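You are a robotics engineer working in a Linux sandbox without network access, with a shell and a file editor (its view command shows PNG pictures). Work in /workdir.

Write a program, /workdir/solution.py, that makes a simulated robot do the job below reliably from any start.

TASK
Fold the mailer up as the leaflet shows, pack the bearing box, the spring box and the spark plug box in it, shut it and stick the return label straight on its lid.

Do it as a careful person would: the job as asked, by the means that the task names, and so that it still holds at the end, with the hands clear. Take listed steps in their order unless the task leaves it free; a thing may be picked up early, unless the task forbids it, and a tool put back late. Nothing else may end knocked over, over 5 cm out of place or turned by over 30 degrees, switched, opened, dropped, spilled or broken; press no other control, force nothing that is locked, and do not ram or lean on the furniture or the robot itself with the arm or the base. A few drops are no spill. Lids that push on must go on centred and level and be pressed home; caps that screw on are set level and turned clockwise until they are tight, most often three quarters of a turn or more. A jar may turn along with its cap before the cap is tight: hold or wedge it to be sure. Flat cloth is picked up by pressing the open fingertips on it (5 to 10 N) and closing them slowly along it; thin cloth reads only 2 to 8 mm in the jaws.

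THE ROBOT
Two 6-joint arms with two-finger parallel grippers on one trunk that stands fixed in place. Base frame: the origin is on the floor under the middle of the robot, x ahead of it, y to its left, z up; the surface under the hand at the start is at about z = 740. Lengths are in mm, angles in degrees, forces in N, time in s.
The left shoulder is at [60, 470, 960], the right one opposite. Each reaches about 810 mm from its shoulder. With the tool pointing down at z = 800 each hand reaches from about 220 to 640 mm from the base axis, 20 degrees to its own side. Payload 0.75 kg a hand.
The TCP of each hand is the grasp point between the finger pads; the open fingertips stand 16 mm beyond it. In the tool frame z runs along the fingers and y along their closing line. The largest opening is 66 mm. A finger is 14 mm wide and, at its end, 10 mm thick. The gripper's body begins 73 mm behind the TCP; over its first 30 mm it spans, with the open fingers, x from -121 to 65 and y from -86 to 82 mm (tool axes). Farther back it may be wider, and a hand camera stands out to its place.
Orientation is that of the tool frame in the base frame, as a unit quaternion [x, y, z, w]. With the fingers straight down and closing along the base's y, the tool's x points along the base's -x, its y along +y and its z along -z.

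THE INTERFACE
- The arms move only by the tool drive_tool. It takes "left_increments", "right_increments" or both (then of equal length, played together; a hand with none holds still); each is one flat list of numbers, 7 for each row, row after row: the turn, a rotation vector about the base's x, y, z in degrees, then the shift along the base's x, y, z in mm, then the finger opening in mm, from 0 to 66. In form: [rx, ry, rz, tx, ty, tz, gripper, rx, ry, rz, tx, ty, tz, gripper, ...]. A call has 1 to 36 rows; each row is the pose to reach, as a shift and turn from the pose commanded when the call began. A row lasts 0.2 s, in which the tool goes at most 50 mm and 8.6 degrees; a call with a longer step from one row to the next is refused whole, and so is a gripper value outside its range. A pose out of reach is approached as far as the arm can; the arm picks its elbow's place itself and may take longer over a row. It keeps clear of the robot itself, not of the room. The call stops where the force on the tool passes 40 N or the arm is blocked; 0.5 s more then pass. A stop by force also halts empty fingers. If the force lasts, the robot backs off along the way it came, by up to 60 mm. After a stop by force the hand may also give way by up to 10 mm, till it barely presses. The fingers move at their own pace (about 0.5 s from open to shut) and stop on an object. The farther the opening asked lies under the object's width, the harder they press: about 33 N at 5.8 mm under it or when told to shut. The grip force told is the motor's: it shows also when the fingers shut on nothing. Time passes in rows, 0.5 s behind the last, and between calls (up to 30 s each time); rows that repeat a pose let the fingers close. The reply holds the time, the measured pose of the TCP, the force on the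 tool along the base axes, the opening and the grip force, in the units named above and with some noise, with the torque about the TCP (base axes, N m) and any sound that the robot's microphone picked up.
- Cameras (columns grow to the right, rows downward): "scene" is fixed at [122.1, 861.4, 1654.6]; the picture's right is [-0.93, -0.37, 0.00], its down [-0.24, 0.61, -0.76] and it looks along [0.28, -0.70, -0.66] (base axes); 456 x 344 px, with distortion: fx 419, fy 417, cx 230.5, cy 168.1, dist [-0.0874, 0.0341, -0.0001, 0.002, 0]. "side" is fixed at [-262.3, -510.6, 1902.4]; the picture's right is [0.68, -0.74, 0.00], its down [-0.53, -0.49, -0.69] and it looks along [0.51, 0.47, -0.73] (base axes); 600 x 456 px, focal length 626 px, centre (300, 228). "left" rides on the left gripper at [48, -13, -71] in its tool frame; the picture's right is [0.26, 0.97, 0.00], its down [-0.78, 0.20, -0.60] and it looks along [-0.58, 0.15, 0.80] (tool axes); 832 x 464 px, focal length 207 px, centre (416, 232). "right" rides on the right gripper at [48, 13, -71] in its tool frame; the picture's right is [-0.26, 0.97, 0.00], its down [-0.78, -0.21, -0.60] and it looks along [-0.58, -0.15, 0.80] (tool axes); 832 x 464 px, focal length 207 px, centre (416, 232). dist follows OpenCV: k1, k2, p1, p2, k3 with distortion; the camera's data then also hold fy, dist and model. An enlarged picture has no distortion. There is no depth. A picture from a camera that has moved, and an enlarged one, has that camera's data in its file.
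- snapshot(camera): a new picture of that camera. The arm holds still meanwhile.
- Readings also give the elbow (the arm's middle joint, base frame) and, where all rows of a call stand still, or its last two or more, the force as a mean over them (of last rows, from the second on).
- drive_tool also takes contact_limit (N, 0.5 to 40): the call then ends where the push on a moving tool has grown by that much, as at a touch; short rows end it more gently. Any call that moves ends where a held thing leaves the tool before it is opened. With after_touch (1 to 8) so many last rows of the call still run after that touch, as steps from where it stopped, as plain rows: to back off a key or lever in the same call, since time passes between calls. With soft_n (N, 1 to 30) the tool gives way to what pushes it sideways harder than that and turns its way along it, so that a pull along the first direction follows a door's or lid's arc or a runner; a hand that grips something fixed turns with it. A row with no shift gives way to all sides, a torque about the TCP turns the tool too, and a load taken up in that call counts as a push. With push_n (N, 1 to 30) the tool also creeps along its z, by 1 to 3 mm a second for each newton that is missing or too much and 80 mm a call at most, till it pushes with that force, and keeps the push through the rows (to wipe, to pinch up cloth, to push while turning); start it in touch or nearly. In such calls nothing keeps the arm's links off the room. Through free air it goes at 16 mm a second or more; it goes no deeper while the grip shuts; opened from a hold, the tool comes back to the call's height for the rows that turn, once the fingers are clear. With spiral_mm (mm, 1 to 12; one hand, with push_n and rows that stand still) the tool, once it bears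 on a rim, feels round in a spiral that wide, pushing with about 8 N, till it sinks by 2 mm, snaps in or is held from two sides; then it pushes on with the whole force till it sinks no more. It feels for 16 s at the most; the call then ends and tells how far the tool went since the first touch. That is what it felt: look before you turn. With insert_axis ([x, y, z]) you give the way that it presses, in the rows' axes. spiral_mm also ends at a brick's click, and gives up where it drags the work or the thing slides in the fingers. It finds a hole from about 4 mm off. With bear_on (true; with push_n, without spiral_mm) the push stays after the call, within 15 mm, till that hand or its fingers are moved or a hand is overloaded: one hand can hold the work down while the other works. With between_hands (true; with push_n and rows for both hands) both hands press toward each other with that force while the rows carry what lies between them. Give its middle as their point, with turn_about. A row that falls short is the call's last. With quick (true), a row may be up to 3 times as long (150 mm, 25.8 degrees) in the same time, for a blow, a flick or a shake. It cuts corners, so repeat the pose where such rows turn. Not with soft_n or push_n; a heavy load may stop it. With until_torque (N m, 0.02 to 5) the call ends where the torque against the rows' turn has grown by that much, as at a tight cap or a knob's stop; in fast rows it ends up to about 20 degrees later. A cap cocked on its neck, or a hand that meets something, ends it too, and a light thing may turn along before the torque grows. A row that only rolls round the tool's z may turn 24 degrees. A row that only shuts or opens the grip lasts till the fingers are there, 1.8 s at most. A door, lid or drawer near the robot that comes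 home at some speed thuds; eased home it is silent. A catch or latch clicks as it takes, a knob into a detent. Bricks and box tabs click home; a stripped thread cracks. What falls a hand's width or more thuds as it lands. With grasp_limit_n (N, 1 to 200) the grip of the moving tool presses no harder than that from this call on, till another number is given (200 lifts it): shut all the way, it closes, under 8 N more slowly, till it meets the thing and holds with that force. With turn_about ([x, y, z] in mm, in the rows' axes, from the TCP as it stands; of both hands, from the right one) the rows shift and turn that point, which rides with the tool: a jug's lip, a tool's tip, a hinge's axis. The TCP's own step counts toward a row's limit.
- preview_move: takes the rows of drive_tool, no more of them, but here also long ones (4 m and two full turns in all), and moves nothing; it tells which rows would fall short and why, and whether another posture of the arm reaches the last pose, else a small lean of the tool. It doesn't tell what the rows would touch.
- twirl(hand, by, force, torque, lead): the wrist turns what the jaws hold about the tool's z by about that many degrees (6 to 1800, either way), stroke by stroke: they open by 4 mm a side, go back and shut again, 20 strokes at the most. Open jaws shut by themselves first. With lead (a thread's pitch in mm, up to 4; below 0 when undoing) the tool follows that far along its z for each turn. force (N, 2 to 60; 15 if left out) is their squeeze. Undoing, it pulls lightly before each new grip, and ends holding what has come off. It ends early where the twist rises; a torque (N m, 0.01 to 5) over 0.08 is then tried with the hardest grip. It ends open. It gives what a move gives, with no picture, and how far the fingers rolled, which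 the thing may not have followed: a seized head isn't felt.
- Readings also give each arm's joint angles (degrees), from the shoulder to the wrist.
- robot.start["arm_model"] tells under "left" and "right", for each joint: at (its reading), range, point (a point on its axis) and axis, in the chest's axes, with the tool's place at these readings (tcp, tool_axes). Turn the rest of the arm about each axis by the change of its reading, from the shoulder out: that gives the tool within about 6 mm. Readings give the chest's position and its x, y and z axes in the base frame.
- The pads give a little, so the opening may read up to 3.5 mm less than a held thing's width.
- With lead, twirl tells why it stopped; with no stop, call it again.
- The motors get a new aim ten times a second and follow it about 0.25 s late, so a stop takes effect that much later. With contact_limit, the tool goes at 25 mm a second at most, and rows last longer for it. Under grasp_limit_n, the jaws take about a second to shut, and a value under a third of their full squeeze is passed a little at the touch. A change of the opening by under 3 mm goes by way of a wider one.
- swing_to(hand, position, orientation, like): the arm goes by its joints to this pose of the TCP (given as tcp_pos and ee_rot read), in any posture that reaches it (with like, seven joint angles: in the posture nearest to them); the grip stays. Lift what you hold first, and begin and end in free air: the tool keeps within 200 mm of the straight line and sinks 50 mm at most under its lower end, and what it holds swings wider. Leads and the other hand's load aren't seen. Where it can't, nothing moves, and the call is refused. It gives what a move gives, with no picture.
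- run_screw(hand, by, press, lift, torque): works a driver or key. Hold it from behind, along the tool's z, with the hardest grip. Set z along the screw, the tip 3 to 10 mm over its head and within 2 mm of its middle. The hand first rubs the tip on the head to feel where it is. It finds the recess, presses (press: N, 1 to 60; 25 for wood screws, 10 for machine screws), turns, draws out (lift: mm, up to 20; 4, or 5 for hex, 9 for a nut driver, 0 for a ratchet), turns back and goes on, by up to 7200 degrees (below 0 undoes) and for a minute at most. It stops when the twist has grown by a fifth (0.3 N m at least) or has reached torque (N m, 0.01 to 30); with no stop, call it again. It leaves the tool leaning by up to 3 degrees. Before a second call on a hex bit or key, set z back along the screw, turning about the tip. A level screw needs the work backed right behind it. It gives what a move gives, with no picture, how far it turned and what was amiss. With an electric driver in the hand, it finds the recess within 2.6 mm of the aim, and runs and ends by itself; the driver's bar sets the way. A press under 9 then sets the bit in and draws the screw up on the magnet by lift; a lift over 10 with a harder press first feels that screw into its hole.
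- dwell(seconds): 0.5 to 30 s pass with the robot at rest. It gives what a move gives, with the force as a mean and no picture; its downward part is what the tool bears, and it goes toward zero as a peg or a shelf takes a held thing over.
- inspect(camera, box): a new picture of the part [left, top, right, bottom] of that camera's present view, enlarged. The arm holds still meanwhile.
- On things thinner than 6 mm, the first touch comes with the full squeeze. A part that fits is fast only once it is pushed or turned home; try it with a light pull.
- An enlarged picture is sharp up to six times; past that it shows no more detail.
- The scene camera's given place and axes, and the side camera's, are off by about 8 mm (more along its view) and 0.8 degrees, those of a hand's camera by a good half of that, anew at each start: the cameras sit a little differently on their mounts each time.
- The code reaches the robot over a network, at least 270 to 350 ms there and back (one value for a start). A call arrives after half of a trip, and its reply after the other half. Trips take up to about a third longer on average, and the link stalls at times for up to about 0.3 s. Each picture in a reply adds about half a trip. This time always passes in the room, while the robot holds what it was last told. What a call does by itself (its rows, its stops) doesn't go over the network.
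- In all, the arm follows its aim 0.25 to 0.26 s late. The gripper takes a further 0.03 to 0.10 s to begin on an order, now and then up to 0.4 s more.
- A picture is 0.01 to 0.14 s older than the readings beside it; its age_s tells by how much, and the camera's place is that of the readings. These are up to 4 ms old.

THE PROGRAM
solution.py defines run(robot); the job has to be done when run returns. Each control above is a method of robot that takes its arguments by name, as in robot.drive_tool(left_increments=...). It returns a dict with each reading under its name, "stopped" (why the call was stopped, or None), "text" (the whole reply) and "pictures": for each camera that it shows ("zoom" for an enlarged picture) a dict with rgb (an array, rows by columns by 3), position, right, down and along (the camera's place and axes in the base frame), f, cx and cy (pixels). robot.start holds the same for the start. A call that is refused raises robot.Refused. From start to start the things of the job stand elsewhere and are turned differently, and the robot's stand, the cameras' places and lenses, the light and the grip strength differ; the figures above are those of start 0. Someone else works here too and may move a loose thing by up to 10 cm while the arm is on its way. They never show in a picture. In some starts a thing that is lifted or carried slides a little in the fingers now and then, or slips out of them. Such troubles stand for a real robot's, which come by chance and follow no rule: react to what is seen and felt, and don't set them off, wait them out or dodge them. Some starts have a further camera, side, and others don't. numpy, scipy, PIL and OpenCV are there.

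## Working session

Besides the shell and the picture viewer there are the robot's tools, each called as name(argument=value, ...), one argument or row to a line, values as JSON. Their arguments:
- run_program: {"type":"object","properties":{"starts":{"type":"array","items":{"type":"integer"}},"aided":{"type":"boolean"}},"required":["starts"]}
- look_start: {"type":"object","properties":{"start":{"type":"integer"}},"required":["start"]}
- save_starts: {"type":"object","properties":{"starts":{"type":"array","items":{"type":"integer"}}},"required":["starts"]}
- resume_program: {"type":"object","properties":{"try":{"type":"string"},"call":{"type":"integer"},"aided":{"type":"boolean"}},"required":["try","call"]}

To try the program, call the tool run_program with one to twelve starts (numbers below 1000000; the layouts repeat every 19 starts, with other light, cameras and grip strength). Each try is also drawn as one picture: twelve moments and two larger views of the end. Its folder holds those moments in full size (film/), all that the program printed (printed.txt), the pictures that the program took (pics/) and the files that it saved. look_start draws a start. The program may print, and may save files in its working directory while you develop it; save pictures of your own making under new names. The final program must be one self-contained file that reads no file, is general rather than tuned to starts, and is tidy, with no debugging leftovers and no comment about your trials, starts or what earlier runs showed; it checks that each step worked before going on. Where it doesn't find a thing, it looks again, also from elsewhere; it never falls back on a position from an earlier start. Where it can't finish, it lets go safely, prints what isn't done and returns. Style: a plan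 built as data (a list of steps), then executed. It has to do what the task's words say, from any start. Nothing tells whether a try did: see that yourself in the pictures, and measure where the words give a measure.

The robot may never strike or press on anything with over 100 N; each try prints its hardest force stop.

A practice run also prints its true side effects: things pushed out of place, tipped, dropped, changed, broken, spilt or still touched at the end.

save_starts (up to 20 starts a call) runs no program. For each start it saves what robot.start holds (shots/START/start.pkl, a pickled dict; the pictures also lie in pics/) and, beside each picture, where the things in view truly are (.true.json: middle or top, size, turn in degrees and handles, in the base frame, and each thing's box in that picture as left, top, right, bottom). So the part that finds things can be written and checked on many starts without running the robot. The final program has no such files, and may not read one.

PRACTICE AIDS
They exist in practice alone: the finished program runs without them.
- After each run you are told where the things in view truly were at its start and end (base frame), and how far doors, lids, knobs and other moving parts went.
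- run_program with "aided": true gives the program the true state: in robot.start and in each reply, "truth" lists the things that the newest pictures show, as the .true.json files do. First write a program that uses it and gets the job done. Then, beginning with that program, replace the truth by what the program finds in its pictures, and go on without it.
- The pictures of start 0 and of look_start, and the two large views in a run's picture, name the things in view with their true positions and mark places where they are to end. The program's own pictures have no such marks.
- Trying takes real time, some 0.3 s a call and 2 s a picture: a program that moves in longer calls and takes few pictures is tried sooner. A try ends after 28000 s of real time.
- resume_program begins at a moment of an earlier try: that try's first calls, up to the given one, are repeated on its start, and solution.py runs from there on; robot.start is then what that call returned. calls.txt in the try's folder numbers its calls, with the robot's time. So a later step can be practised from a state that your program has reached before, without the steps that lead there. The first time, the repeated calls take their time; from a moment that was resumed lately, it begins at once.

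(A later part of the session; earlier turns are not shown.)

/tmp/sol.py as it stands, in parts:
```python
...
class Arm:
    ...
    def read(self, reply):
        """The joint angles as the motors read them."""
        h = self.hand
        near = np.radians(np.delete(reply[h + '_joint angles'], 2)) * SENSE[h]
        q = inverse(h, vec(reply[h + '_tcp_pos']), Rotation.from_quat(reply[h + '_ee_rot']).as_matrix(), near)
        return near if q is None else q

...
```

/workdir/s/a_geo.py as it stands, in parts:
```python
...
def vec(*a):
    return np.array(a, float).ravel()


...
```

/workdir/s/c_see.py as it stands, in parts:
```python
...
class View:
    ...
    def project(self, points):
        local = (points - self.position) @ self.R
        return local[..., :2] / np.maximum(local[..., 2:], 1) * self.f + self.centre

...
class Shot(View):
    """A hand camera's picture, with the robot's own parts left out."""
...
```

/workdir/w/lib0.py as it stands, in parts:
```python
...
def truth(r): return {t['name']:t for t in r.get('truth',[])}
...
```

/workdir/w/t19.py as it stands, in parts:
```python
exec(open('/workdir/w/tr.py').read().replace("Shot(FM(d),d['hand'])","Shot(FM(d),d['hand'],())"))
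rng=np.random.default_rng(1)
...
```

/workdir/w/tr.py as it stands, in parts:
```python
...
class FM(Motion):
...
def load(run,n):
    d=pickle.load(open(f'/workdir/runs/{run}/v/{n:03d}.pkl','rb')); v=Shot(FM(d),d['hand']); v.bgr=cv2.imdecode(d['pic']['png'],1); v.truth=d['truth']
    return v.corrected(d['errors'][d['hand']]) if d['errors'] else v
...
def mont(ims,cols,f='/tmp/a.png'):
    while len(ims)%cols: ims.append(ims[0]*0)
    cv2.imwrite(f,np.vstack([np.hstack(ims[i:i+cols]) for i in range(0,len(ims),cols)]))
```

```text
truly, at the start (base frame, mm): mailer middle [246.0, -76.0, 741.0], turned -119.0 degrees; bearing box middle [331.0, 279.0, 749.0], turned 108.0 degrees; mailer inside top [249.0, -78.0, 743.0], turned -119.0 degrees; spring box middle [352.0, 372.0, 749.0], turned -70.0 degrees; spark plug box middle [444.0, 228.0, 751.0], turned 161.0 degrees; return label middle [454.0, -435.0, 815.0], turned -50.0 degrees; mailer back wall middle [323.0, -119.0, 741.0], turned to -0.0 degrees (shut 90.0, open 0.0); mailer lid middle [398.0, -161.0, 741.0], turned to -0.0 degrees (shut 90.0, open 0.0); mailer left inner wall middle [346.0, 102.0, 741.0], turned to 0.0 degrees (shut 90.0, open 0.0); mailer left back ear middle [383.0, -9.0, 741.0], turned to 0.0 degrees (shut 90.0, open 0.0); mailer left lid wing middle [455.0, -61.0, 741.0], turned to 0.0 degrees (shut 90.0, open 0.0); mailer left wall top middle [329.0, 73.0, 741.0], turned to 0.0 degrees (shut 90.0, open 0.0); mailer right back ear middle [260.0, -227.0, 741.0], turned to 0.0 degrees (shut 90.0, open 0.0); mailer right lid wing middle [342.0, -262.0, 741.0], turned to 0.0 degrees (shut 90.0, open 0.0); mailer left outer wall middle [312.0, 42.0, 741.0], turned to -0.0 degrees (shut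 90.0, open 0.0); mailer tuck flap middle [470.0, -201.0, 741.0], turned to -0.0 degrees (shut 90.0, open 0.0)
truly, at the end (base frame, mm): mailer middle [343.0, -102.0, 741.0], turned -81.0 degrees; return label middle [345.0, -133.0, 804.0], turned -83.0 degrees; mailer right wall top middle [359.0, -201.0, 805.0], turned to 89.8 degrees (shut 90.0, open 0.0); mailer right inner wall middle [358.0, -197.0, 774.0], turned to 89.5 degrees (shut 90.0, open 0.0); mailer right outer wall middle [360.0, -204.0, 773.0], turned to 89.6 degrees (shut 90.0, open 0.0); mailer front wall middle [287.0, -111.0, 773.0], turned to 88.9 degrees (shut 90.0, open 0.0); mailer tuck flap middle [290.0, -111.0, 772.0], turned to 88.3 degrees (shut 90.0, open 0.0); mailer lid middle [343.0, -102.0, 802.0], turned to 91.3 degrees (shut 90.0, open 0.0); mailer back wall middle [398.0, -93.0, 773.0], turned to 91.1 degrees (shut 90.0, open 0.0); mailer left wall top middle [327.0, -3.0, 804.0], turned to 90.4 degrees (shut 90.0, open 0.0); mailer left inner wall middle [328.0, -7.0, 773.0], turned to 88.9 degrees (shut 90.0, open 0.0); mailer left outer wall middle [327.0, 0.0, 773.0], turned to 89.6 degrees (shut 90.0, open 0.0); label feeder middle [487.0, -407.0, 777.0], turned -50.0 degrees; mailer leaflet middle [688.0, 77.0, 873.0], turned -86.0 degrees
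truly, parts that move: mailer back wall turns from 90 (shut) to 0 (open) degrees: -0 at the start, -0 to 149.4 on the way, 91.1 at the end; mailer lid turns from 90 (shut) to 0 (open) degrees: -0 at the start, -3.1 to 98.3 on the way, 91.3 at the end; mailer left inner wall turns from 90 (shut) to 0 (open) degrees: 0 at the start, 0 to 100.3 on the way, 88.9 at the end; mailer left back ear turns from 90 (shut) to 0 (open) degrees: 0 at the start, -33.3 to 153.4 on the way, 89.5 at the end; mailer left lid wing turns from 90 (shut) to 0 (open) degrees: 0 at the start, 0 to 156.8 on the way, 92.6 at the end; mailer left wall top turns from 90 (shut) to 0 (open) degrees: 0 at the start, -0.2 to 99.6 on the way, 90.4 at the end; mailer right back ear turns from 90 (shut) to 0 (open) degrees: 0 at the start, -33.3 to 152.8 on the way, 89.5 at the end; mailer right lid wing turns from 90 (shut) to 0 (open) degrees: 0 at the start, 0 to 159.7 on the way, 89.5 at the end
INJ pack 30 [364.9  20.7 -90.2] [323.5  62.9 -99.9] False
1542 s, pack the spark plug box: the mailer has moved
30 pack the spark plug box tries 2
INJ label [372.9  23.3 -90.8] [ 451.7   21.2 -101. ]
2116 s, stick the label on: the mailer has moved
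2168 s, stick the label on: stopped in row 6 (left hand): the force on the tool passed its limit at 40 N (the readings are from after the stop); the commanded pose is now the measured one
2236 s, stick the label on: the label is not on the lid
2305 s, stick the label on: the label is not on the lid
2373 s, stick the label on: the label is not on the lid
2434 s, stick the label on: right hand out of reach, approached as far as the arm can: row 18 (row 18: the arm would meet the robot's body; short by 7.0 mm and 0.0 degrees)
FAILED 35 stick the label on right hand out of reach, approached as far as the arm can: row 18 (row 18: the arm would meet the robot's body; short by 7.0 mm and 0.0 degrees) | front=90 back=88 lid=94 tuck=82 lo=90 li=90 lfe=90 lbe=90 lw=92 ro=90 ri=90 rfe=90 rbe=90 rw=95

start 126: the program ran to its end; ended at 2155 s after 729 calls; force stops 1, the hardest at 40 N; side effects: none; picture: runs/077_start126/film.png
truly, at the start (base frame, mm): mailer middle [317.0, 3.0, 741.0], turned -93.0 degrees; bearing box middle [303.0, 391.0, 749.0], turned -157.0 degrees; mailer inside top [321.0, 3.0, 743.0], turned -93.0 degrees; spring box middle [586.0, 172.0, 749.0], turned 45.0 degrees; spark plug box middle [491.0, 305.0, 751.0], turned 15.0 degrees; return label middle [517.0, -401.0, 815.0], turned -120.0 degrees; mailer left inner wall middle [327.0, 207.0, 741.0], turned to 0.0 degrees (shut 90.0, open 0.0); mailer left wall top middle [325.0, 172.0, 741.0], turned to 0.0 degrees (shut 90.0, open 0.0); mailer right outer wall middle [312.0, -132.0, 741.0], turned to -0.0 degrees (shut 90.0, open 0.0); mailer left outer wall middle [323.0, 138.0, 741.0], turned to -0.0 degrees (shut 90.0, open 0.0); mailer right back ear middle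 [399.0, -126.0, 741.0], turned to 0.0 degrees (shut 90.0, open 0.0); mailer left back ear middle [410.0, 124.0, 741.0], turned to 0.0 degrees (shut 90.0, open 0.0); mailer right wall top middle [310.0, -167.0, 741.0], turned to 0.0 degrees (shut 90.0, open 0.0); mailer right inner wall middle [308.0, -201.0, 741.0], turned to 0.0 degrees (shut 90.0, open 0.0); mailer right front ear middle [225.0, -118.0, 741.0], turned to -0.0 degrees (shut 90.0, open 0.0); mailer back wall middle [406.0, -1.0, 741.0], turned to -0.0 degrees (shut 90.0, open 0.0)
truly, at the end (base frame, mm): return label middle [319.0, -47.0, 804.0], turned -90.0 degrees; label feeder middle [554.0, -422.0, 777.0], turned -120.0 degrees; mailer right wall top middle [319.0, -126.0, 805.0], turned to 86.5 degrees (shut 90.0, open 0.0); mailer right outer wall middle [319.0, -129.0, 773.0], turned to 89.6 degrees (shut 90.0, open 0.0); mailer right lid wing middle [320.0, -115.0, 779.0], turned to 95.3 degrees (shut 90.0, open 0.0); mailer left wall top middle [319.0, 75.0, 804.0], turned to 91.4 degrees (shut 90.0, open 0.0); mailer right inner wall middle [319.0, -122.0, 774.0], turned to 92.8 degrees (shut 90.0, open 0.0); mailer left outer wall middle [319.0, 78.0, 773.0], turned to 89.6 degrees (shut 90.0, open 0.0); mailer left inner wall middle [319.0, 71.0, 773.0], turned to 88.0 degrees (shut 90.0, open 0.0); mailer lid middle [319.0, -25.0, 802.0], turned to 91.3 degrees (shut 90.0, open 0.0); mailer back wall middle [375.0, -25.0, 773.0], turned to 91.1 degrees (shut 90.0, open 0.0)
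truly, parts that move: mailer left inner wall turns from 90 (shut) to 0 (open) degrees: 0 at the start, 0 to 100.2 on the way, 88 at the end; mailer left wall top turns from 90 (shut) to 0 (open) degrees: 0 at the start, -0.1 to 99.5 on the way, 91.4 at the end; mailer right outer wall turns from 90 (shut) to 0 (open) degrees: -0 at the start, -0 to 90.4 on the way, 89.6 at the end; mailer left outer wall turns from 90 (shut) to 0 (open) degrees: -0 at the start, -0 to 90.5 on the way, 89.6 at the end; mailer right back ear turns from 90 (shut) to 0 (open) degrees: 0 at the start, -32.1 to 151.8 on the way, 89.5 at the end; mailer left back ear turns from 90 (shut) to 0 (open) degrees: 0 at the start, -32.1 to 155.8 on the way, 89.5 at the end; mailer right wall top turns from 90 (shut) to 0 (open) degrees: 0 at the start, -0.3 to 99.8 on the way, 86.5 at the end; mailer right inner wall turns from 90 (shut) to 0 (open) degrees: 0 at the start, 0 to 105.9 on the way, 92.8 at the end
197 s, lay the blank square: stopped in row 12 (right hand): the force on the tool passed its limit at 40 N (the readings are from after the stop); the commanded pose is now the measured one
4 lay the blank square tries 2
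INJ pack 28 [371.6  19.2 -90.2] [321.5  18.7 -94.8] False
1340 s, pack the bearing box: the mailer has moved
28 pack the bearing box tries 2
INJ label [368.4  26.1 -89.7] [320.8 -20.  -90.1]
1998 s, stick the label on: the mailer has moved
2049 s, stick the label on: right hand out of reach, approached as far as the arm can: row 20 (row 20: the arm would meet the robot's body; short by 4.0 mm and 0.0 degrees)
2074 s, stick the label on: the label is not between the jaws
35 stick the label on tries 4
END front=90 back=91 lid=93 tuck=84 lo=90 li=90 lfe=90 lbe=90 lw=93 ro=90 ri=90 rfe=90 rbe=90 rw=91

start 127: the program ran to its end; ended at 2198 s after 723 calls; force stops 1, the hardest at 40 N; side effects: none; picture: runs/077_start127/film.png
truly, at the start (base frame, mm): mailer middle [329.0, 16.0, 741.0], turned -89.0 degrees; bearing box middle [504.0, 439.0, 749.0], turned 165.0 degrees; mailer inside top [333.0, 16.0, 743.0], turned -89.0 degrees; spring box middle [468.0, 248.0, 749.0], turned -161.0 degrees; spark plug box middle [594.0, 366.0, 751.0], turned -113.0 degrees; return label middle [452.0, -255.0, 815.0], turned -103.0 degrees; mailer back wall middle [417.0, 18.0, 741.0], turned to -0.0 degrees (shut 90.0, open 0.0); mailer right outer wall middle [332.0, -119.0, 741.0], turned to -0.0 degrees (shut 90.0, open 0.0); mailer right back ear middle [418.0, -107.0, 741.0], turned to 0.0 degrees (shut 90.0, open 0.0); mailer front wall middle [241.0, 14.0, 741.0], turned to 0.0 degrees (shut 90.0, open 0.0); mailer right wall top middle [333.0, -154.0, 741.0], turned to 0.0 degrees (shut 90.0, open 0.0); mailer right front ear middle [245.0, -111.0, 741.0], turned to -0.0 degrees (shut 90.0, open 0.0); mailer left inner wall middle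 [324.0, 220.0, 741.0], turned to 0.0 degrees (shut 90.0, open 0.0); mailer lid middle [503.0, 20.0, 741.0], turned to -0.0 degrees (shut 90.0, open 0.0); mailer right inner wall middle [334.0, -188.0, 741.0], turned to 0.0 degrees (shut 90.0, open 0.0); mailer right lid wing middle [506.0, -95.0, 741.0], turned to 0.0 degrees (shut 90.0, open 0.0)
truly, at the end (base frame, mm): return label middle [386.0, 68.0, 804.0], turned -93.0 degrees; mailer left wall top middle [395.0, 187.0, 805.0], turned to 90.4 degrees (shut 90.0, open 0.0); label feeder middle [494.0, -265.0, 777.0], turned -103.0 degrees; mailer left outer wall middle [395.0, 190.0, 773.0], turned to 89.6 degrees (shut 90.0, open 0.0); mailer left inner wall middle [395.0, 183.0, 773.0], turned to 89.0 degrees (shut 90.0, open 0.0); mailer lid middle [390.0, 87.0, 802.0], turned to 91.2 degrees (shut 90.0, open 0.0); mailer back wall middle [445.0, 84.0, 773.0], turned to 91.2 degrees (shut 90.0, open 0.0); mailer front wall middle [333.0, 90.0, 773.0], turned to 89.1 degrees (shut 90.0, open 0.0); mailer tuck flap middle [336.0, 90.0, 772.0], turned to 88.4 degrees (shut 90.0, open 0.0); mailer right wall top middle [384.0, -13.0, 804.0], turned to 92.0 degrees (shut 90.0, open 0.0); mailer leaflet middle [761.0, 181.0, 873.0], turned -86.0 degrees; mailer right outer wall middle [384.0, -17.0, 773.0], turned to 89.6 degrees (shut 90.0, open 0.0)
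truly, parts that move: mailer back wall turns from 90 (shut) to 0 (open) degrees: -0 at the start, -0 to 146.3 on the way, 91.2 at the end; mailer right outer wall turns from 90 (shut) to 0 (open) degrees: -0 at the start, -0 to 90.6 on the way, 89.6 at the end; mailer right back ear turns from 90 (shut) to 0 (open) degrees: 0 at the start, -23.7 to 155.9 on the way, 89.5 at the end; mailer front wall turns from 90 (shut) to 0 (open) degrees: 0 at the start, 0 to 146.1 on the way, 89.1 at the end; mailer right wall top turns from 90 (shut) to 0 (open) degrees: 0 at the start, -0.2 to 98.7 on the way, 92 at the end; mailer right front ear turns from 90 (shut) to 0 (open) degrees: -0 at the start, -22.3 to 152.1 on the way, 89.5 at the end; mailer left inner wall turns from 90 (shut) to 0 (open) degrees: 0 at the start, 0 to 99.9 on the way, 89 at the end; mailer lid turns from 90 (shut) to 0 (open) degrees: -0 at the start, -4.4 to 91.5 on the way, 91.2 at the end
INJ fail stopped in row 7 (left hand): the force on the tool passed its limit at 40 N (the readings are from after the stop); the commanded pose is now the measured one
INJ flat [356.6  64.3 290.7] [356.6  64.3 290.7]
227 s, lift the lid end: the mailer has moved
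5 lift the lid end tries 2
INJ pack 29 [369.2  71.3 -91.7] [329.1  28.6 -92.7] False
1442 s, pack the spring box: the mailer has moved
29 pack the spring box tries 2
INJ label [369.7  67.3 -92.1] [391.5  87.3 -92.5]
2050 s, stick the label on: the mailer has moved
35 stick the label on tries 2
END front=90 back=91 lid=93 tuck=85 lo=90 li=90 lfe=90 lbe=90 lw=91 ro=90 ri=90 rfe=90 rbe=90 rw=96

start 128: the program ran to its end; ended at 2271 s after 743 calls; force stops 0; side effects: none; picture: runs/077_start128/film.png
truly, at the start (base frame, mm): mailer middle [368.0, 41.0, 741.0], turned -100.0 degrees; bearing box middle [742.0, 273.0, 749.0], turned -8.0 degrees; mailer inside top [372.0, 40.0, 743.0], turned -100.0 degrees; spring box middle [505.0, 355.0, 749.0], turned -138.0 degrees; spark plug box middle [387.0, 374.0, 751.0], turned 79.0 degrees; return label middle [590.0, -357.0, 815.0], turned -81.0 degrees; mailer left inner wall middle [405.0, 242.0, 741.0], turned to 0.0 degrees (shut 90.0, open 0.0); mailer left wall top middle [399.0, 208.0, 741.0], turned to 0.0 degrees (shut 90.0, open 0.0); mailer left outer wall middle [393.0, 174.0, 741.0], turned to -0.0 degrees (shut 90.0, open 0.0); mailer left front ear middle [306.0, 180.0, 741.0], turned to -0.0 degrees (shut 90.0, open 0.0); mailer left back ear middle [476.0, 149.0, 741.0], turned to 0.0 degrees (shut 90.0, open 0.0); mailer right front ear middle [261.0, -66.0, 741.0], turned to -0.0 degrees (shut 90.0, open 0.0); mailer right outer wall middle [344.0, -92.0, 741.0], turned to -0.0 degrees (shut 90.0, open 0.0); mailer right wall top middle [338.0, -126.0, 741.0], turned to 0.0 degrees (shut 90.0, open 0.0); mailer front wall middle [282.0, 57.0, 741.0], turned to -0.0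 degrees (shut 90.0, open 0.0); mailer right inner wall middle [332.0, -160.0, 741.0], turned to 0.0 degrees (shut 90.0, open 0.0)
truly, at the end (base frame, mm): return label middle [359.0, -7.0, 804.0], turned -91.0 degrees; mailer left wall top middle [363.0, 112.0, 804.0], turned to 91.0 degrees (shut 90.0, open 0.0); label feeder middle [632.0, -350.0, 777.0], turned -81.0 degrees; mailer right wall top middle [360.0, -89.0, 804.0], turned to 92.3 degrees (shut 90.0, open 0.0); mailer left outer wall middle [363.0, 115.0, 773.0], turned to 89.6 degrees (shut 90.0, open 0.0); mailer left lid wing middle [363.0, 102.0, 779.0], turned to 93.2 degrees (shut 90.0, open 0.0); mailer left inner wall middle [362.0, 108.0, 773.0], turned to 88.4 degrees (shut 90.0, open 0.0); mailer right outer wall middle [360.0, -92.0, 773.0], turned to 89.6 degrees (shut 90.0, open 0.0); mailer right lid wing middle [361.0, -78.0, 779.0], turned to 95.3 degrees (shut 90.0, open 0.0); mailer right inner wall middle [360.0, -85.0, 773.0], turned to 87.1 degrees (shut 90.0, open 0.0); mailer lid middle [361.0, 11.0, 802.0], turned to 91.2 degrees (shut 90.0, open 0.0); mailer back wall middle [417.0, 11.0, 773.0], turned to 91.2 degrees (shut 90.0, open 0.0)
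truly, parts that move: mailer left inner wall turns from 90 (shut) to 0 (open) degrees: 0 at the start, 0 to 100.5 on the way, 88.4 at the end; mailer left wall top turns from 90 (shut) to 0 (open) degrees: 0 at the start, -0.2 to 98.2 on the way, 91 at the end; mailer left outer wall turns from 90 (shut) to 0 (open) degrees: -0 at the start, -0 to 90.5 on the way, 89.6 at the end; mailer left front ear turns from 90 (shut) to 0 (open) degrees: -0 at the start, -25.3 to 152.3 on the way, 89.5 at the end; mailer left back ear turns from 90 (shut) to 0 (open) degrees: 0 at the start, -35.4 to 154.8 on the way, 89.5 at the end; mailer right front ear turns from 90 (shut) to 0 (open) degrees: -0 at the start, -25.3 to 153 on the way, 89.6 at the end; mailer right outer wall turns from 90 (shut) to 0 (open) degrees: -0 at the start, -0 to 90.4 on the way, 89.6 at the end; mailer right wall top turns from 90 (shut) to 0 (open) degrees: 0 at the start, -0.2 to 99.8 on the way, 92.3 at the end
INJ pack 30 [363.4  20.3 -92.9] [360.9 -38.7 -87.9] True
1534 s, pack the spark plug box: the mailer has moved
30 pack the spark plug box tries 2
INJ label [368.8  22.9 -90.4] [369.3   9.1 -90.5]
2121 s, stick the label on: the mailer has moved
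35 stick the label on tries 2
END front=88 back=92 lid=92 tuck=86 lo=90 li=90 lfe=90 lbe=90 lw=93 ro=90 ri=90 rfe=90 rbe=90 rw=96

start 129: the program ran to its end; ended at 2199 s after 704 calls; force stops 0; side effects: none; picture: runs/077_start129/film.png
truly, at the start (base frame, mm): mailer middle [443.0, -13.0, 741.0], turned 72.0 degrees; bearing box middle [290.0, 376.0, 749.0], turned 149.0 degrees; mailer inside top [439.0, -11.0, 743.0], turned 72.0 degrees; spring box middle [511.0, 294.0, 749.0], turned -65.0 degrees; spark plug box middle [377.0, 242.0, 751.0], turned 160.0 degrees; return label middle [596.0, -289.0, 815.0], turned -100.0 degrees; mailer left back ear middle [321.0, -104.0, 741.0], turned to 0.0 degrees (shut 90.0, open 0.0); mailer back wall middle [359.0, 15.0, 741.0], turned to -0.0 degrees (shut 90.0, open 0.0); mailer left outer wall middle [400.0, -141.0, 741.0], turned to -0.0 degrees (shut 90.0, open 0.0); mailer left lid wing middle [241.0, -67.0, 741.0], turned to 0.0 degrees (shut 90.0, open 0.0); mailer lid middle [277.0, 42.0, 741.0], turned to -0.0 degrees (shut 90.0, open 0.0); mailer left wall top middle [389.0, -174.0, 741.0], turned to 0.0 degrees (shut 90.0, open 0.0); mailer left inner wall middle [379.0, -207.0, 741.0], turned to 0.0 degrees (shut 90.0, open 0.0); mailer left front ear middle [486.0, -159.0, 741.0], turned to -0.0 degrees (shut 90.0, open 0.0); mailer right lid wing middle [313.0, 152.0, 741.0], turned to 0.0 degrees (shut 90.0, open 0.0); mailer front wall middle [526.0, -40.0, 741.0], turned to 0.0 degrees (shut 90.0, open 0.0)
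truly, at the end (base frame, mm): return label middle [338.0, 12.0, 804.0], turned -84.0 degrees; mailer left wall top middle [326.0, 131.0, 805.0], turned to 88.6 degrees (shut 90.0, open 0.0); label feeder middle [638.0, -297.0, 777.0], turned -100.0 degrees; mailer left outer wall middle [325.0, 135.0, 773.0], turned to 89.6 degrees (shut 90.0, open 0.0); mailer left inner wall middle [326.0, 128.0, 774.0], turned to 90.8 degrees (shut 90.0, open 0.0); mailer right wall top middle [347.0, -68.0, 805.0], turned to 88.8 degrees (shut 90.0, open 0.0); mailer right outer wall middle [348.0, -71.0, 773.0], turned to 89.6 degrees (shut 90.0, open 0.0); mailer right inner wall middle [347.0, -64.0, 774.0], turned to 90.6 degrees (shut 90.0, open 0.0); mailer right lid wing middle [347.0, -57.0, 779.0], turned to 95.7 degrees (shut 90.0, open 0.0); mailer lid middle [337.0, 32.0, 802.0], turned to 91.2 degrees (shut 90.0, open 0.0); mailer back wall middle [392.0, 38.0, 773.0], turned to 91.2 degrees (shut 90.0, open 0.0)
truly, parts that move: mailer left back ear turns from 90 (shut) to 0 (open) degrees: 0 at the start, -30 to 151 on the way, 89.5 at the end; mailer back wall turns from 90 (shut) to 0 (open) degrees: -0 at the start, -0 to 148.7 on the way, 91.2 at the end; mailer left outer wall turns from 90 (shut) to 0 (open) degrees: -0 at the start, -0 to 90.4 on the way, 89.6 at the end; mailer left lid wing turns from 90 (shut) to 0 (open) degrees: 0 at the start, -0.1 to 154 on the way, 92 at the end; mailer lid turns from 90 (shut) to 0 (open) degrees: -0 at the start, -3.9 to 91.3 on the way, 91.2 at the end; mailer left wall top turns from 90 (shut) to 0 (open) degrees: 0 at the start, 0 to 99.7 on the way, 88.6 at the end; mailer left inner wall turns from 90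 (shut) to 0 (open) degrees: 0 at the start, -0.1 to 100.4 on the way, 90.8 at the end; mailer left front ear turns from 90 (shut) to 0 (open) degrees: -0 at the start, -27.4 to 152.2 on the way, 89.5 at the end
INJ pack 28 [364.3  19.1 -93.3] [379.8  -6.5 -83.7] True
1429 s, pack the bearing box: the mailer has moved
28 pack the bearing box tries 2
INJ label [376.2  -4.8 -83.8] [337.   32.7 -83.7]
2051 s, stick the label on: the mailer has moved
35 stick the label on tries 2
END front=89 back=92 lid=92 tuck=86 lo=90 li=90 lfe=90 lbe=90 lw=90 ro=90 ri=90 rfe=90 rbe=90 rw=96

start 130: the program ran to its end; ended at 2269 s after 743 calls; force stops 1, the hardest at 40 N; side effects: none; picture: runs/077_start130/film.png
truly, at the start (base frame, mm): mailer middle [350.0, -137.0, 741.0], turned -94.0 degrees; bearing box middle [463.0, 213.0, 749.0], turned 100.0 degrees; mailer inside top [354.0, -137.0, 743.0], turned -94.0 degrees; spring box middle [658.0, 266.0, 749.0], turned 122.0 degrees; spark plug box middle [309.0, 340.0, 751.0], turned -133.0 degrees; return label middle [480.0, -356.0, 815.0], turned -91.0 degrees; mailer front wall middle [262.0, -131.0, 741.0], turned to 0.0 degrees (shut 90.0, open 0.0); mailer back wall middle [438.0, -143.0, 741.0], turned to -0.0 degrees (shut 90.0, open 0.0); mailer left outer wall middle [358.0, -2.0, 741.0], turned to -0.0 degrees (shut 90.0, open 0.0); mailer left front ear middle [271.0, -7.0, 741.0], turned to -0.0 degrees (shut 90.0, open 0.0); mailer left back ear middle [444.0, -18.0, 741.0], turned to 0.0 degrees (shut 90.0, open 0.0); mailer right outer wall middle [341.0, -272.0, 741.0], turned to -0.0 degrees (shut 90.0, open 0.0); mailer left wall top middle [361.0, 33.0, 741.0], turned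 to 0.0 degrees (shut 90.0, open 0.0); mailer right front ear middle [255.0, -256.0, 741.0], turned to -0.0 degrees (shut 90.0, open 0.0); mailer right back ear middle [428.0, -267.0, 741.0], turned to 0.0 degrees (shut 90.0, open 0.0); mailer right wall top middle [339.0, -306.0, 741.0], turned to 0.0 degrees (shut 90.0, open 0.0)
truly, at the end (base frame, mm): return label middle [379.0, -90.0, 804.0], turned -88.0 degrees; label feeder middle [523.0, -357.0, 777.0], turned -91.0 degrees; mailer right wall top middle [379.0, -169.0, 805.0], turned to 89.8 degrees (shut 90.0, open 0.0); mailer right outer wall middle [379.0, -172.0, 773.0], turned to 89.6 degrees (shut 90.0, open 0.0); mailer right lid wing middle [381.0, -157.0, 779.0], turned to 98.5 degrees (shut 90.0, open 0.0); mailer right inner wall middle [379.0, -165.0, 774.0], turned to 89.5 degrees (shut 90.0, open 0.0); mailer lid middle [381.0, -69.0, 802.0], turned to 92.0 degrees (shut 90.0, open 0.0); mailer back wall middle [436.0, -69.0, 773.0], turned to 90.4 degrees (shut 90.0, open 0.0); mailer left wall top middle [380.0, 31.0, 804.0], turned to 90.6 degrees (shut 90.0, open 0.0); mailer tuck flap middle [326.0, -69.0, 772.0], turned to 87.5 degrees (shut 90.0, open 0.0); mailer front wall middle [323.0, -69.0, 773.0], turned to 89.5 degrees (shut 90.0, open 0.0); mailer left outer wall middle [380.0, 35.0, 773.0], turned to 89.6 degrees (shut 90.0, open 0.0); mailer left inner wall middle [380.0, 28.0, 773.0], turned to 88.8 degrees (shut 90.0, open 0.0)
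truly, parts that move: mailer front wall turns from 90 (shut) to 0 (open) degrees: 0 at the start, 0 to 145.6 on the way, 89.5 at the end; mailer back wall turns from 90 (shut) to 0 (open) degrees: -0 at the start, -0 to 148.2 on the way, 90.4 at the end; mailer left outer wall turns from 90 (shut) to 0 (open) degrees: -0 at the start, -0 to 90.5 on the way, 89.6 at the end; mailer left front ear turns from 90 (shut) to 0 (open) degrees: -0 at the start, -21 to 152.6 on the way, 89.5 at the end; mailer left back ear turns from 90 (shut) to 0 (open) degrees: 0 at the start, -28 to 154.3 on the way, 89.5 at the end; mailer right outer wall turns from 90 (shut) to 0 (open) degrees: -0 at the start, -0 to 90.5 on the way, 89.6 at the end; mailer left wall top turns from 90 (shut) to 0 (open) degrees: 0 at the start, -0.4 to 98.1 on the way, 90.6 at the end; mailer right front ear turns from 90 (shut) to 0 (open) degrees: -0 at the start, -21 to 152.8 on the way, 89.5 at the end
182 s, lay the blank square: stopped in row 12 (right hand): the force on the tool passed its limit at 40 N (the readings are from after the stop); the commanded pose is now the measured one
4 lay the blank square tries 2
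INJ flat [361.8  49.5 290.4] [329.   48.6 290.3]
282 s, lift the lid end: the mailer has moved
5 lift the lid end tries 2
INJ pack 29 [366.6  20.6 -91.4] [ 436.9   18.8 -101. ] False
1506 s, pack the spring box: the mailer has moved
29 pack the spring box tries 2
INJ label [371.8  20.8 -90.9] [373.  -55.5 -90.6]
2132 s, stick the label on: the mailer has moved
35 stick the label on tries 2
END front=89 back=89 lid=96 tuck=82 lo=90 li=90 lfe=90 lbe=90 lw=93 ro=90 ri=90 rfe=90 rbe=90 rw=96

start 131: the program ran to its end; ended at 2149 s after 702 calls; force stops 0; side effects: none; picture: runs/077_start131/film.png
truly, at the start (base frame, mm): mailer middle [353.0, 50.0, 741.0], turned -76.0 degrees; bearing box middle [294.0, 352.0, 749.0], turned 91.0 degrees; mailer inside top [356.0, 51.0, 743.0], turned -76.0 degrees; spring box middle [507.0, 366.0, 749.0], turned 135.0 degrees; spark plug box middle [387.0, 300.0, 751.0], turned -41.0 degrees; return label middle [576.0, -278.0, 815.0], turned -108.0 degrees; mailer right outer wall middle [385.0, -81.0, 741.0], turned to -0.0 degrees (shut 90.0, open 0.0); mailer right front ear middle [299.0, -92.0, 741.0], turned to -0.0 degrees (shut 90.0, open 0.0); mailer right wall top middle [393.0, -114.0, 741.0], turned to 0.0 degrees (shut 90.0, open 0.0); mailer right inner wall middle [402.0, -148.0, 741.0], turned to 0.0 degrees (shut 90.0, open 0.0); mailer front wall middle [267.0, 29.0, 741.0], turned to 0.0 degrees (shut 90.0, open 0.0); mailer right back ear middle [467.0, -50.0, 741.0], turned to 0.0 degrees (shut 90.0, open 0.0); mailer back wall middle [438.0, 72.0, 741.0], turned to -0.0 degrees (shut 90.0, open 0.0); mailer right lid wing middle [550.0, -19.0, 741.0], turned to 0.0 degrees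 (shut 90.0, open 0.0); mailer lid middle [522.0, 92.0, 741.0], turned to -0.0 degrees (shut 90.0, open 0.0); mailer left front ear middle [238.0, 151.0, 741.0], turned to -0.0 degrees (shut 90.0, open 0.0)
truly, at the end (base frame, mm): return label middle [388.0, -14.0, 804.0], turned -96.0 degrees; label feeder middle [617.0, -291.0, 777.0], turned -108.0 degrees; mailer left wall top middle [407.0, 106.0, 805.0], turned to 86.1 degrees (shut 90.0, open 0.0); mailer right wall top middle [384.0, -93.0, 805.0], turned to 89.8 degrees (shut 90.0, open 0.0); mailer left outer wall middle [407.0, 109.0, 773.0], turned to 89.6 degrees (shut 90.0, open 0.0); mailer left lid wing middle [408.0, 97.0, 779.0], turned to 90.6 degrees (shut 90.0, open 0.0); mailer left inner wall middle [406.0, 102.0, 774.0], turned to 93.3 degrees (shut 90.0, open 0.0); mailer right outer wall middle [384.0, -97.0, 773.0], turned to 89.6 degrees (shut 90.0, open 0.0); mailer right lid wing middle [387.0, -82.0, 779.0], turned to 97.5 degrees (shut 90.0, open 0.0); mailer right inner wall middle [384.0, -89.0, 774.0], turned to 89.5 degrees (shut 90.0, open 0.0); mailer lid middle [397.0, 6.0, 802.0], turned to 92.0 degrees (shut 90.0, open 0.0)
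truly, parts that move: mailer right outer wall turns from 90 (shut) to 0 (open) degrees: -0 at the start, -0 to 90.4 on the way, 89.6 at the end; mailer right front ear turns from 90 (shut) to 0 (open) degrees: -0 at the start, -27.8 to 152.5 on the way, 89.5 at the end; mailer right wall top turns from 90 (shut) to 0 (open) degrees: 0 at the start, -0.2 to 99.8 on the way, 89.8 at the end; mailer right inner wall turns from 90 (shut) to 0 (open) degrees: 0 at the start, 0 to 100.2 on the way, 89.5 at the end; mailer front wall turns from 90 (shut) to 0 (open) degrees: 0 at the start, 0 to 148.2 on the way, 89.5 at the end; mailer right back ear turns from 90 (shut) to 0 (open) degrees: 0 at the start, -29 to 148 on the way, 89.5 at the end; mailer back wall turns from 90 (shut) to 0 (open) degrees: -0 at the start, -0 to 148.5 on the way, 90.4 at the end; mailer right lid wing turns from 90 (shut) to 0 (open) degrees: 0 at the start, 0 to 163.1 on the way, 97.5 at the end
INJ pack 30 [362.4  22.6 -93.3] [361.3  40.  -98.1] True
1474 s, pack the spark plug box: the mailer has moved
30 pack the spark plug box tries 2
INJ label [360.6  42.3 -97.2] [397.5   9.7 -95.7]
1999 s, stick the label on: the mailer has moved
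35 stick the label on tries 2
END front=91 back=89 lid=91 tuck=85 lo=90 li=90 lfe=90 lbe=90 lw=92 ro=90 ri=90 rfe=90 rbe=90 rw=93
```

```bash
cd /workdir; for k in 122 125 126; do echo "#### $k"; sed -n '/^== 35/,$p' runs/077_start$k/log.txt | sed 's/front=.*ERR/ERR/' | cut -c1-200 | head -75; done
```

```text
#### 122
== 35 t1952 stick the label on
        t1959 r[189,-23,137] e[-1,2,-3] F7
        t1966 l[-214,-61,242] e[0,0,-3] g66 F6 r[217,-49,241] e[0,0,-4] g66 F4
    look[171, 172]  [369.3  29.  -91.4] ERR [-1.  -0.7  0.1] 
        t1982 l[319,29,875] e[0,0,-2] F4
        t1988 l[-214,-60,242] e[0,1,-3] g66 F6 r[216,-49,244] e[0,1,-1] g66 F5
    look[173, 174]  [321.6  27.2 -90.5] ERR [-1.3  0.1  0. ] 
    label 174 None [451.0, -312.0, 815.0] -82.0 0 place [368.8   9.  -91.4]
        t1997 l[443,327,1067] e[0,1,-3] g66 F10 r[441,-328,1066] e[-2,-2,-3] g66 F9
        t2004 l[-213,-61,243] e[0,0,-2] g66 F8 r[215,-50,243] e[-2,-1,-2] g66 F5
    look[177, 178]  [321.6  27.3 -90.5] ERR [-1.3  0.2  0.1] 
    label 178 None [451.0, -312.0, 815.0] -82.0 0 place [321.4   7.3 -90.5]
        t2013 l[482,288,1064] e[0,1,-2] g66 F15 r[481,-288,1062] e[-2,-2,-3] g66 F15
        t2022 l[-213,-54,243] e[2,2,-2] g66 F5 r[216,-54,243] e[0,-1,-2] g66 F7
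    look[181, 182]  [321.   27.5 -90.4] ERR [-1.9  0.4  0.1] 
    label 182 None [451.0, -312.0, 815.0] -82.0 0 place [320.8   7.5 -90.4]
        t2031 l[443,249,1068] e[0,2,-4] g66 F12 r[442,-248,1068] e[-1,0,-3] g66 F13
        t2039 l[-215,-55,242] e[-1,2,-3] g66 F6 r[215,-54,243] e[0,0,-2] g66 F6
    look[185, 186]  [321.1  27.3 -90.4] ERR [-1.7  0.2  0.1] 
    label 186 None [451.0, -312.0, 815.0] -82.0 0 place [321.    7.3 -90.4]
        t2048 l[482,327,1062] e[0,2,-3] g66 F12 r[481,-325,1062] e[-2,0,-3] g66 F13
        t2057 r[71,-42,49] e[1,0,-3] g66 F3
    label 189 [ 3.2 -0.1 -2.4] [451.0, -312.0, 815.0] -82.0 0 place [ 442. -316.  -80.]
        t2063 r[15,-29,1] e[-1,-2,1] F19
        t2068 r[15,-24,88] e[-1,-2,-2] F7
        t2076 r[15,-32,44] e[-1,-5,-1] F5
        t2081 l[308,33,941] e[0,1,-3] g66 F10
    label 190 [ 4.1 -0.5 -2.5] [320.0, 6.0, 836.0] -89.0 31 place [319.    7.4 -88.4]
        t2086 r[16,-29,44] e[0,-2,-1] F6
        t2087 l[307,34,941] e[-1,1,-3] g66 F7
    label 191 [1.7 1.6 0.2] [322.0, 9.0, 836.0] -86.0 31 place [319.    7.4 -88.4]
        t2099 l[-61,12,66] e[-1,2,-4] F4
        t2102 r[16,-28,9] e[0,-2,-3] F6
        t2105 l[-2,20,3] e[-2,-2,1] F22
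        t2111 r[78,-44,102] e[-1,0,-3] g10 F5
        t2113 l[-60,9,57] e[0,-1,-3] F8
        t2123 l[308,34,941] e[0,1,-3] g66 F8
    label 192 [3.  2.  0.1] [323.0, 9.0, 804.0] -89.0 2 place [321.    7.3 -90.4]
== 36 t2124 press the label down
      t2130 right hand out of reach, approached as far as the arm can: row 16 (row 16: the arm can't take that pose from this posture; short by 5.0 mm and 3.0 degrees)
        t2132 l[-96,-14,240] e[0,0,0] g66 F1 r[167,46,194] e[0,1,0] g66 F2
        t2135 r[324,-183,994] e[1,2,-1] g66 F7
        t2141 l[-213,-56,244] e[1,0,-1] g66 F7 r[212,-54,244] e[-3,-1,-1] g66 F4
    look[193, 194]  [321.4  26.9 -90.2] ERR [-1.5  0.2  0.3] 
        t2154 l[308,33,943] e[0,1,-1] g66 F10
    label 195 [ 2.6  1.6 -0. ] [323.0, 9.0, 804.0] -89.0 2 place [321.3   6.9 -90.2]
        t2197 l[-30,-2,70] e[0,-2,0] F5
        t2205 l[309,32,945] e[1,0,1] g66 F5
    label 196 [ 2.5  0.3 -0.1] [322.0, 9.0, 804.0] -90.0 2 place [321.3   6.9 -90.2]
        t2213 l[444,325,1070] e[1,-1,1] g66 F4 r[443,-327,1069] e[1,-1,0] g66 F9
#### 125
== 35 t2017 stick the label on
        t2024 r[187,-23,139] e[-3,2,-1] F7
        t2031 l[-212,-58,245] e[2,0,0] g66 F5 r[215,-51,245] e[0,1,0] g66 F4
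    look[178, 179]  [372.9  23.3 -90.8] ERR [-0.4 -0.5  0. ] 
        t2048 l[464,22,877] e[1,-1,0] F4
        t2054 l[-212,-57,244] e[2,1,-1] g66 F6 r[214,-51,250] e[-1,1,5] g66 F2
    look[180, 181]  [ 451.7   21.2 -101. ] ERR [-0.1 -1.4  0. ] 
    label 181 None [454.0, -435.0, 815.0] -50.0 0 place [372.6   3.4 -90.8]
        t2063 l[443,326,1069] e[0,0,0] g66 F9 r[443,-326,1069] e[0,0,0] g66 F9
        t2071 r[66,-51,51] e[-1,-1,0] g66 F2
    label 184 [ 1.5 -1.9  0.6] [454.0, -435.0, 815.0] -50.0 0 place [ 452.7 -435.8  -50.4]
        t2076 r[17,-26,2] e[1,1,2] F8
        t2081 r[16,-22,91] e[0,0,1] F7
        t2090 r[14,-30,45] e[-2,-3,0] F5
        t2095 l[362,29,947] e[3,0,3] g66 F7
        t2108 l[-213,-57,244] e[1,1,-1] g66 F7
        t2114 l[-192,-132,274] e[1,1,-1] g66 F6
    look[186, 187]  [ 451.1   20.9 -101.6] ERR [-0.7 -1.6 -0.6] tuck=-4
        t2122 l[-198,-98,246] e[2,-1,1] g66 F7
        t2128 l[-164,-165,275] e[0,1,0] g66 F7
    look[188, 189]  [ 451.8   20.5 -101.2] ERR [ 0.  -2.1 -0.3] tuck=-4
    label 189 None [368.0, 5.0, 830.0] -83.0 31 place [ 448.     0.8 -101.2]
        t2134 r[16,-26,46] e[0,1,1] F5
        t2140 l[401,26,943] e[-1,0,0] g66 F10
    label 190 [ 0.5 -3.5  2.8] [445.0, 2.0, 834.0] -94.0 31 place [446.    1.2 -99.2]
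        t2144 r[16,-27,44] e[0,0,-1] F6
        t2146 l[401,25,943] e[-1,-1,0] g66 F7
    label 191 [ 0.2 -1.7 -0.3] [446.0, 2.0, 831.0] -97.0 31 place [446.    1.2 -99.2]
        t2158 l[-59,13,71] e[1,3,1] F11
        t2160 r[16,-26,12] e[0,0,0] F6
        t2164 l[1,20,5] e[1,-2,3] F24
      t2166 stopped in row 6 (left hand): the force on the tool passed its limit at 40 N (the readings are from after the stop); the commanded pose is now the measured one
        t2168 r[17,-25,19] e[0,0,0] g9 F1
        t2171 l[476,34,889] e[0,0,0] g12 F12
        t2175 l[-199,-95,244] e[1,0,-1] g66 F8
        t2181 l[-165,-164,275] e[1,2,0] g66 F7
    look[192, 193]  [ 451.4   17.9 -101.1] ERR [ 0.4 -2.3 -0.2] tuck=-3
    label 193 [-1.5  1.6  3.7] [450.0, 2.0, 814.0] -100.0 10 place [ 447.5   -1.8 -101.1]
        t2188 r[15,-26,45] e[-1,1,0] F6
        t2194 l[402,24,943] e[0,0,0] g66 F10
    label 194 [-1.4 -3.9  2.7] [444.0, 1.0, 832.0] -94.0 31 place [445.6  -1.4 -99.1]
        t2198 r[14,-27,45] e[-2,0,0] F4
        t2199 l[402,22,944] e[0,-1,1] g66 F7
    label 195 [ 0.4 -1.5  0.5] [446.0, -1.0, 831.0] -96.0 31 place [445.6  -1.4 -99.1]
        t2211 l[-59,13,73] e[1,3,3] F2
        t2214 r[15,-25,13] e[-1,1,1] F7
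        t2217 l[1,22,5] e[1,0,3] F20
        t2223 r[74,-55,104] e[-1,-1,-1] g10 F4
        t2225 l[-59,11,60] e[1,1,0] F12
        t2235 l[402,25,941] e[0,2,-2] g66 F9
    label 196 None [403.0, -41.0, 887.0] -80.0 31 place [ 447.5   -1.8 -101.1]
        t2247 l[-200,-94,245] e[1,1,0] g66 F8
        t2253 l[-165,-164,275] e[1,1,0] g66 F7
    look[197, 198]  [415.6 -23.4 -89.5] ERR [-0.1 -2.5 -0.1] 
    label 198 None [404.0, -40.0, 890.0] -80.0 30 place [415.8 -43.4 -89.5]
        t2260 r[16,-27,47] e[0,0,2] F5
        t2266 l[393,5,942] e[1,0,1] g66 F11
    label 199 [-12.9  -7.9  16.6] [409.0, -32.0, 831.0] -66.0 31 place [413.8 -43.4 -87.5]
        t2270 r[16,-27,45] e[0,0,0] F8
        t2271 l[392,3,942] e[0,-2,1] g66 F2
    label 200 [-1.2 -3.3 -0.4] [413.0, -44.0, 829.0] -83.0 30 place [413.8 -43.4 -87.5]
        t2282 l[-60,11,70] e[0,1,0] F2
        t2284 r[16,-26,13] e[0,0,1] F5
        t2288 l[1,22,6] e[1,0,4] F20
        t2293 r[74,-55,104] e[-1,0,-1] g10 F6
        t2296 l[-59,10,59] e[1,0,-1] F10
        t2304 l[393,5,943] e[1,1,1] g66 F4
    label 201 None [371.0, -85.0, 884.0] -73.0 31 place [415.8 -43.4 -89.5]
        t2315 l[-214,-52,245] e[2,1,0] g66 F7
        t2321 l[-195,-127,275] e[1,2,0] g66 F6
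    look[202, 203]  [389.5 -58.3 -81.4] ERR [ 0.1 -2.  -0.4] tuck=-4
    label 203 None [371.0, -84.0, 886.0] -73.0 31 place [392.5 -78.  -81.4]
        t2329 r[17,-27,45] e[1,0,0] F6
        t2335 l[379,-6,942] e[0,0,1] g66 F10
    label 204 [-21.2  -9.7  27.9] [380.0, -61.0, 828.0] -49.0 29 place [390.5 -78.3 -79.4]
#### 126
== 35 t1896 stick the label on
        t1903 r[189,-25,138] e[-1,0,-2] F6
        t1909 l[-215,-53,246] e[0,1,1] g66 F5 r[215,-57,243] e[0,-1,-2] g66 F4
    look[173, 174]  [368.4  26.1 -89.7] ERR [-0.4  0.1  0. ] rw=-4
        t1925 r[319,-23,875] e[0,0,-2] F4
        t1932 l[-216,-55,243] e[0,-1,-2] g66 F6 r[215,-58,242] e[0,-2,-3] g66 F6
    look[175, 176]  [320.8 -20.  -90.1] ERR [ 0.4 -0.2 -0.1] rw=-4
    label 176 None [517.0, -401.0, 815.0] -120.0 0 place [368.5   6.1 -89.7]
        t1940 l[443,326,1070] e[1,0,0] g66 F9 r[443,-327,1066] e[1,-1,-4] g66 F9
        t1951 r[67,-51,50] e[0,0,-1] g66 F3
    label 179 [-1.8  1.1  0.4] [517.0, -401.0, 815.0] -120.0 0 place [ 526.4 -394.4 -119.7]
        t1961 r[18,-28,-3] e[2,-1,-3] g8 F12
        t1966 r[17,-23,88] e[1,-1,-2] F7
        t1973 r[15,-28,45] e[-1,-1,0] F11
        t1978 l[356,31,944] e[0,-1,0] g66 F8
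        t1990 l[-214,-54,244] e[1,0,-1] g66 F7
        t1997 l[-194,-128,275] e[1,1,0] g66 F6
    look[181, 182]  [321.3 -21.  -89.9] ERR [ 0.8 -1.7  0.1] tuck=-4 rw=-4
        t2003 l[-215,-56,246] e[0,-1,1] g66 F7
        t2010 l[-195,-129,273] e[0,1,-2] g66 F5
    look[183, 184]  [321.2 -20.6 -89.9] ERR [ 0.6 -1.4 -0. ] rw=-4
    label 184 None [361.0, 3.0, 835.0] -83.0 30 place [321.2 -40.6 -89.9]
        t2016 r[17,-28,45] e[1,-1,0] F5
        t2021 l[307,6,943] e[-1,1,1] g66 F8
    label 185 [-1.3 -1.   2.4] [312.0, -46.0, 833.0] -83.0 31 place [319.2 -40.6 -87.9]
        t2025 r[17,-27,43] e[1,0,-2] F4
        t2026 l[309,5,944] e[1,0,2] g66 F6
    label 186 [ 1.3 -0.1 -0.1] [313.0, -48.0, 832.0] -86.0 31 place [319.2 -40.6 -87.9]
        t2036 l[-59,11,71] e[1,1,1] F3
        t2039 r[17,-27,9] e[1,-1,-3] F5
        t2042 l[-1,23,4] e[-1,1,2] F19
      t2047 right hand out of reach, approached as far as the arm can: row 20 (row 20: the arm would meet the robot's body; short by 4.0 mm and 0.0 degrees)
        t2049 r[71,-49,36] e[0,0,1] g10 F2
        t2052 l[344,-1,887] e[0,-1,-1] g12 F9
        t2056 l[-215,-55,243] e[1,0,-2] g66 F6
        t2062 l[-195,-128,273] e[0,1,-2] g66 F6
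    look[187, 188]  [324.5 -21.2 -89.3] ERR [ 0.3 -1.3 -0. ] rw=-4 tuck=-3
    label 188 [-0.7 -0.8 -1.4] [319.0, -45.0, 804.0] -90.0 2 place [324.7 -41.2 -89.3]
        t2068 r[17,-25,47] e[1,2,2] F5
        t2073 l[312,6,942] e[0,1,0] g66 F8
    label 189 None [319.0, -45.0, 804.0] -90.0 2 place [322.7 -41.2 -87.3]
        t2078 r[268,-127,889] e[0,0,0] g12 F7
        t2086 l[-216,-51,244] e[0,1,-1] g66 F7 r[212,-58,247] e[-2,-1,2] g66 F4
    look[190, 191]  [324.  -20.2 -89.2] ERR [-0.  -0.2 -0.1] rw=-4
    label 191 [3.3 0.  0.2] [319.0, -45.0, 804.0] -90.0 2 place [324.2 -40.2 -89.2]
== 36 t2088 press the label down
        t2098 l[312,6,942] e[0,0,1] g66 F9
    label 192 [ 1.4  0.8 -0.6] [319.0, -45.0, 804.0] -90.0 2 place [324.2 -40.2 -89.2]
        t2140 l[-30,0,70] e[0,0,0] F4
        t2147 l[311,6,941] e[-1,0,-1] g66 F10
    label 193 [ 3.6  0.4 -0.7] [319.0, -47.0, 804.0] -90.0 2 place [324.2 -40.2 -89.2]
        t2154 l[442,325,1069] e[0,-1,-1] g66 F3 r[444,-328,1069] e[1,-2,0] g66 F9
```

```bash
cd /workdir; cat > w/t21.py <<'E'
exec(open('/workdir/w/tr.py').read().replace("Shot(FM(d),d['hand'])","Shot(FM(d),d['hand'],())"))
ims=[]
for a in sys.argv[1:]:
    k,n=a.split(':'); v=load(k if '_' in k else f'077_start{k}',int(n)); c=v.project(vec(v.truth['return label']['centre'])).astype(int)
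    im=cv2.copyMakeBorder(v.bgr,200,200,200,200,0)[c[1]+200-60:c[1]+200+60,c[0]+200-60:c[0]+200+60]
    im=cv2.resize(im,None,fx=2.6,fy=2.6,interpolation=cv2.INTER_CUBIC); cv2.putText(im,a,(4,18),0,.6,(0,255,0),2); ims.append(im)
mont(ims,4)
E
python3 w/t21.py 125:191 125:192 125:193 125:195 125:196 125:197 125:198 125:200 126:186 122:191 122:176 122:188; sed -n '/^== 33/,/^== 34/p' runs/070_start30/log.txt | sed 's/front=.*ERR/ERR/' | cut -c1-170
```

```text
== 33 t1706 stick the label on
        t1712 r[188,-25,139] e[-2,0,-1] F6
        t1719 l[-214,-54,246] e[1,0,1] g66 F5 r[215,-56,245] e[0,0,0] g66 F4
    look[143, 144]  [364.2  19.9 -89.8] ERR [-0.9 -0.7 -0.3] 
    label 144 None [454.0, -435.0, 815.0] -50.0 0 place [364.3  -0.1 -89.8]
        t1727 l[442,326,1069] e[-1,0,0] g66 F10 r[443,-327,1069] e[0,-1,0] g66 F9
        t1735 r[66,-51,53] e[-1,0,1] g66 F1
    label 147 [ 1.5 -1.8  0.2] [454.0, -435.0, 815.0] -50.0 0 place [ 452.5 -437.   -50.2]
        t1740 r[17,-27,3] e[1,0,3] F14
        t1745 r[15,-22,91] e[-1,0,1] F7
      t1750 stopped in row 19 (right hand): the held thing left the tool; the commanded pose is now the measured one
        t1752 r[286,149,59] e[0,0,0] F2
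        t1756 l[-214,-53,246] e[1,2,1] g66 F7
        t1763 l[-194,-128,275] e[2,1,0] g66 F7
    look[148, 149]  [364.9  18.9 -89.8] ERR [-0.2 -1.7 -0.3] 
    label 149 None [539.0, -287.0, 846.0] -86.0 70 place [365.   -1.1 -89.8]
        t1770 r[17,-29,47] e[1,-2,2] F5
        t1776 l[351,25,944] e[-1,1,0] g66 F9
    label 150 [ 1.7 -4.4  2.5] [362.0, -1.0, 833.0] -86.0 31 place [365.   -1.1 -89.8]
        t1780 r[16,-28,45] e[0,-1,0] F6
        t1781 l[353,24,944] e[1,0,1] g66 F6
    label 151 [ 0.8  1.2 -1.5] [367.0, 1.0, 832.0] -88.0 31 place [365.   -1.1 -89.8]
        t1792 l[-58,11,71] e[2,1,1] F6
        t1795 r[15,-26,13] e[-1,0,1] F4
        t1798 l[1,22,6] e[1,0,4] F19
        t1801 r[42,-39,15] e[-1,0,-4] g10 F20
        t1804 r[49,-42,93] e[-1,1,-1] g10 F7 l[-58,9,59] e[2,-1,-1] F8
== 34 t1804 press the label down
```

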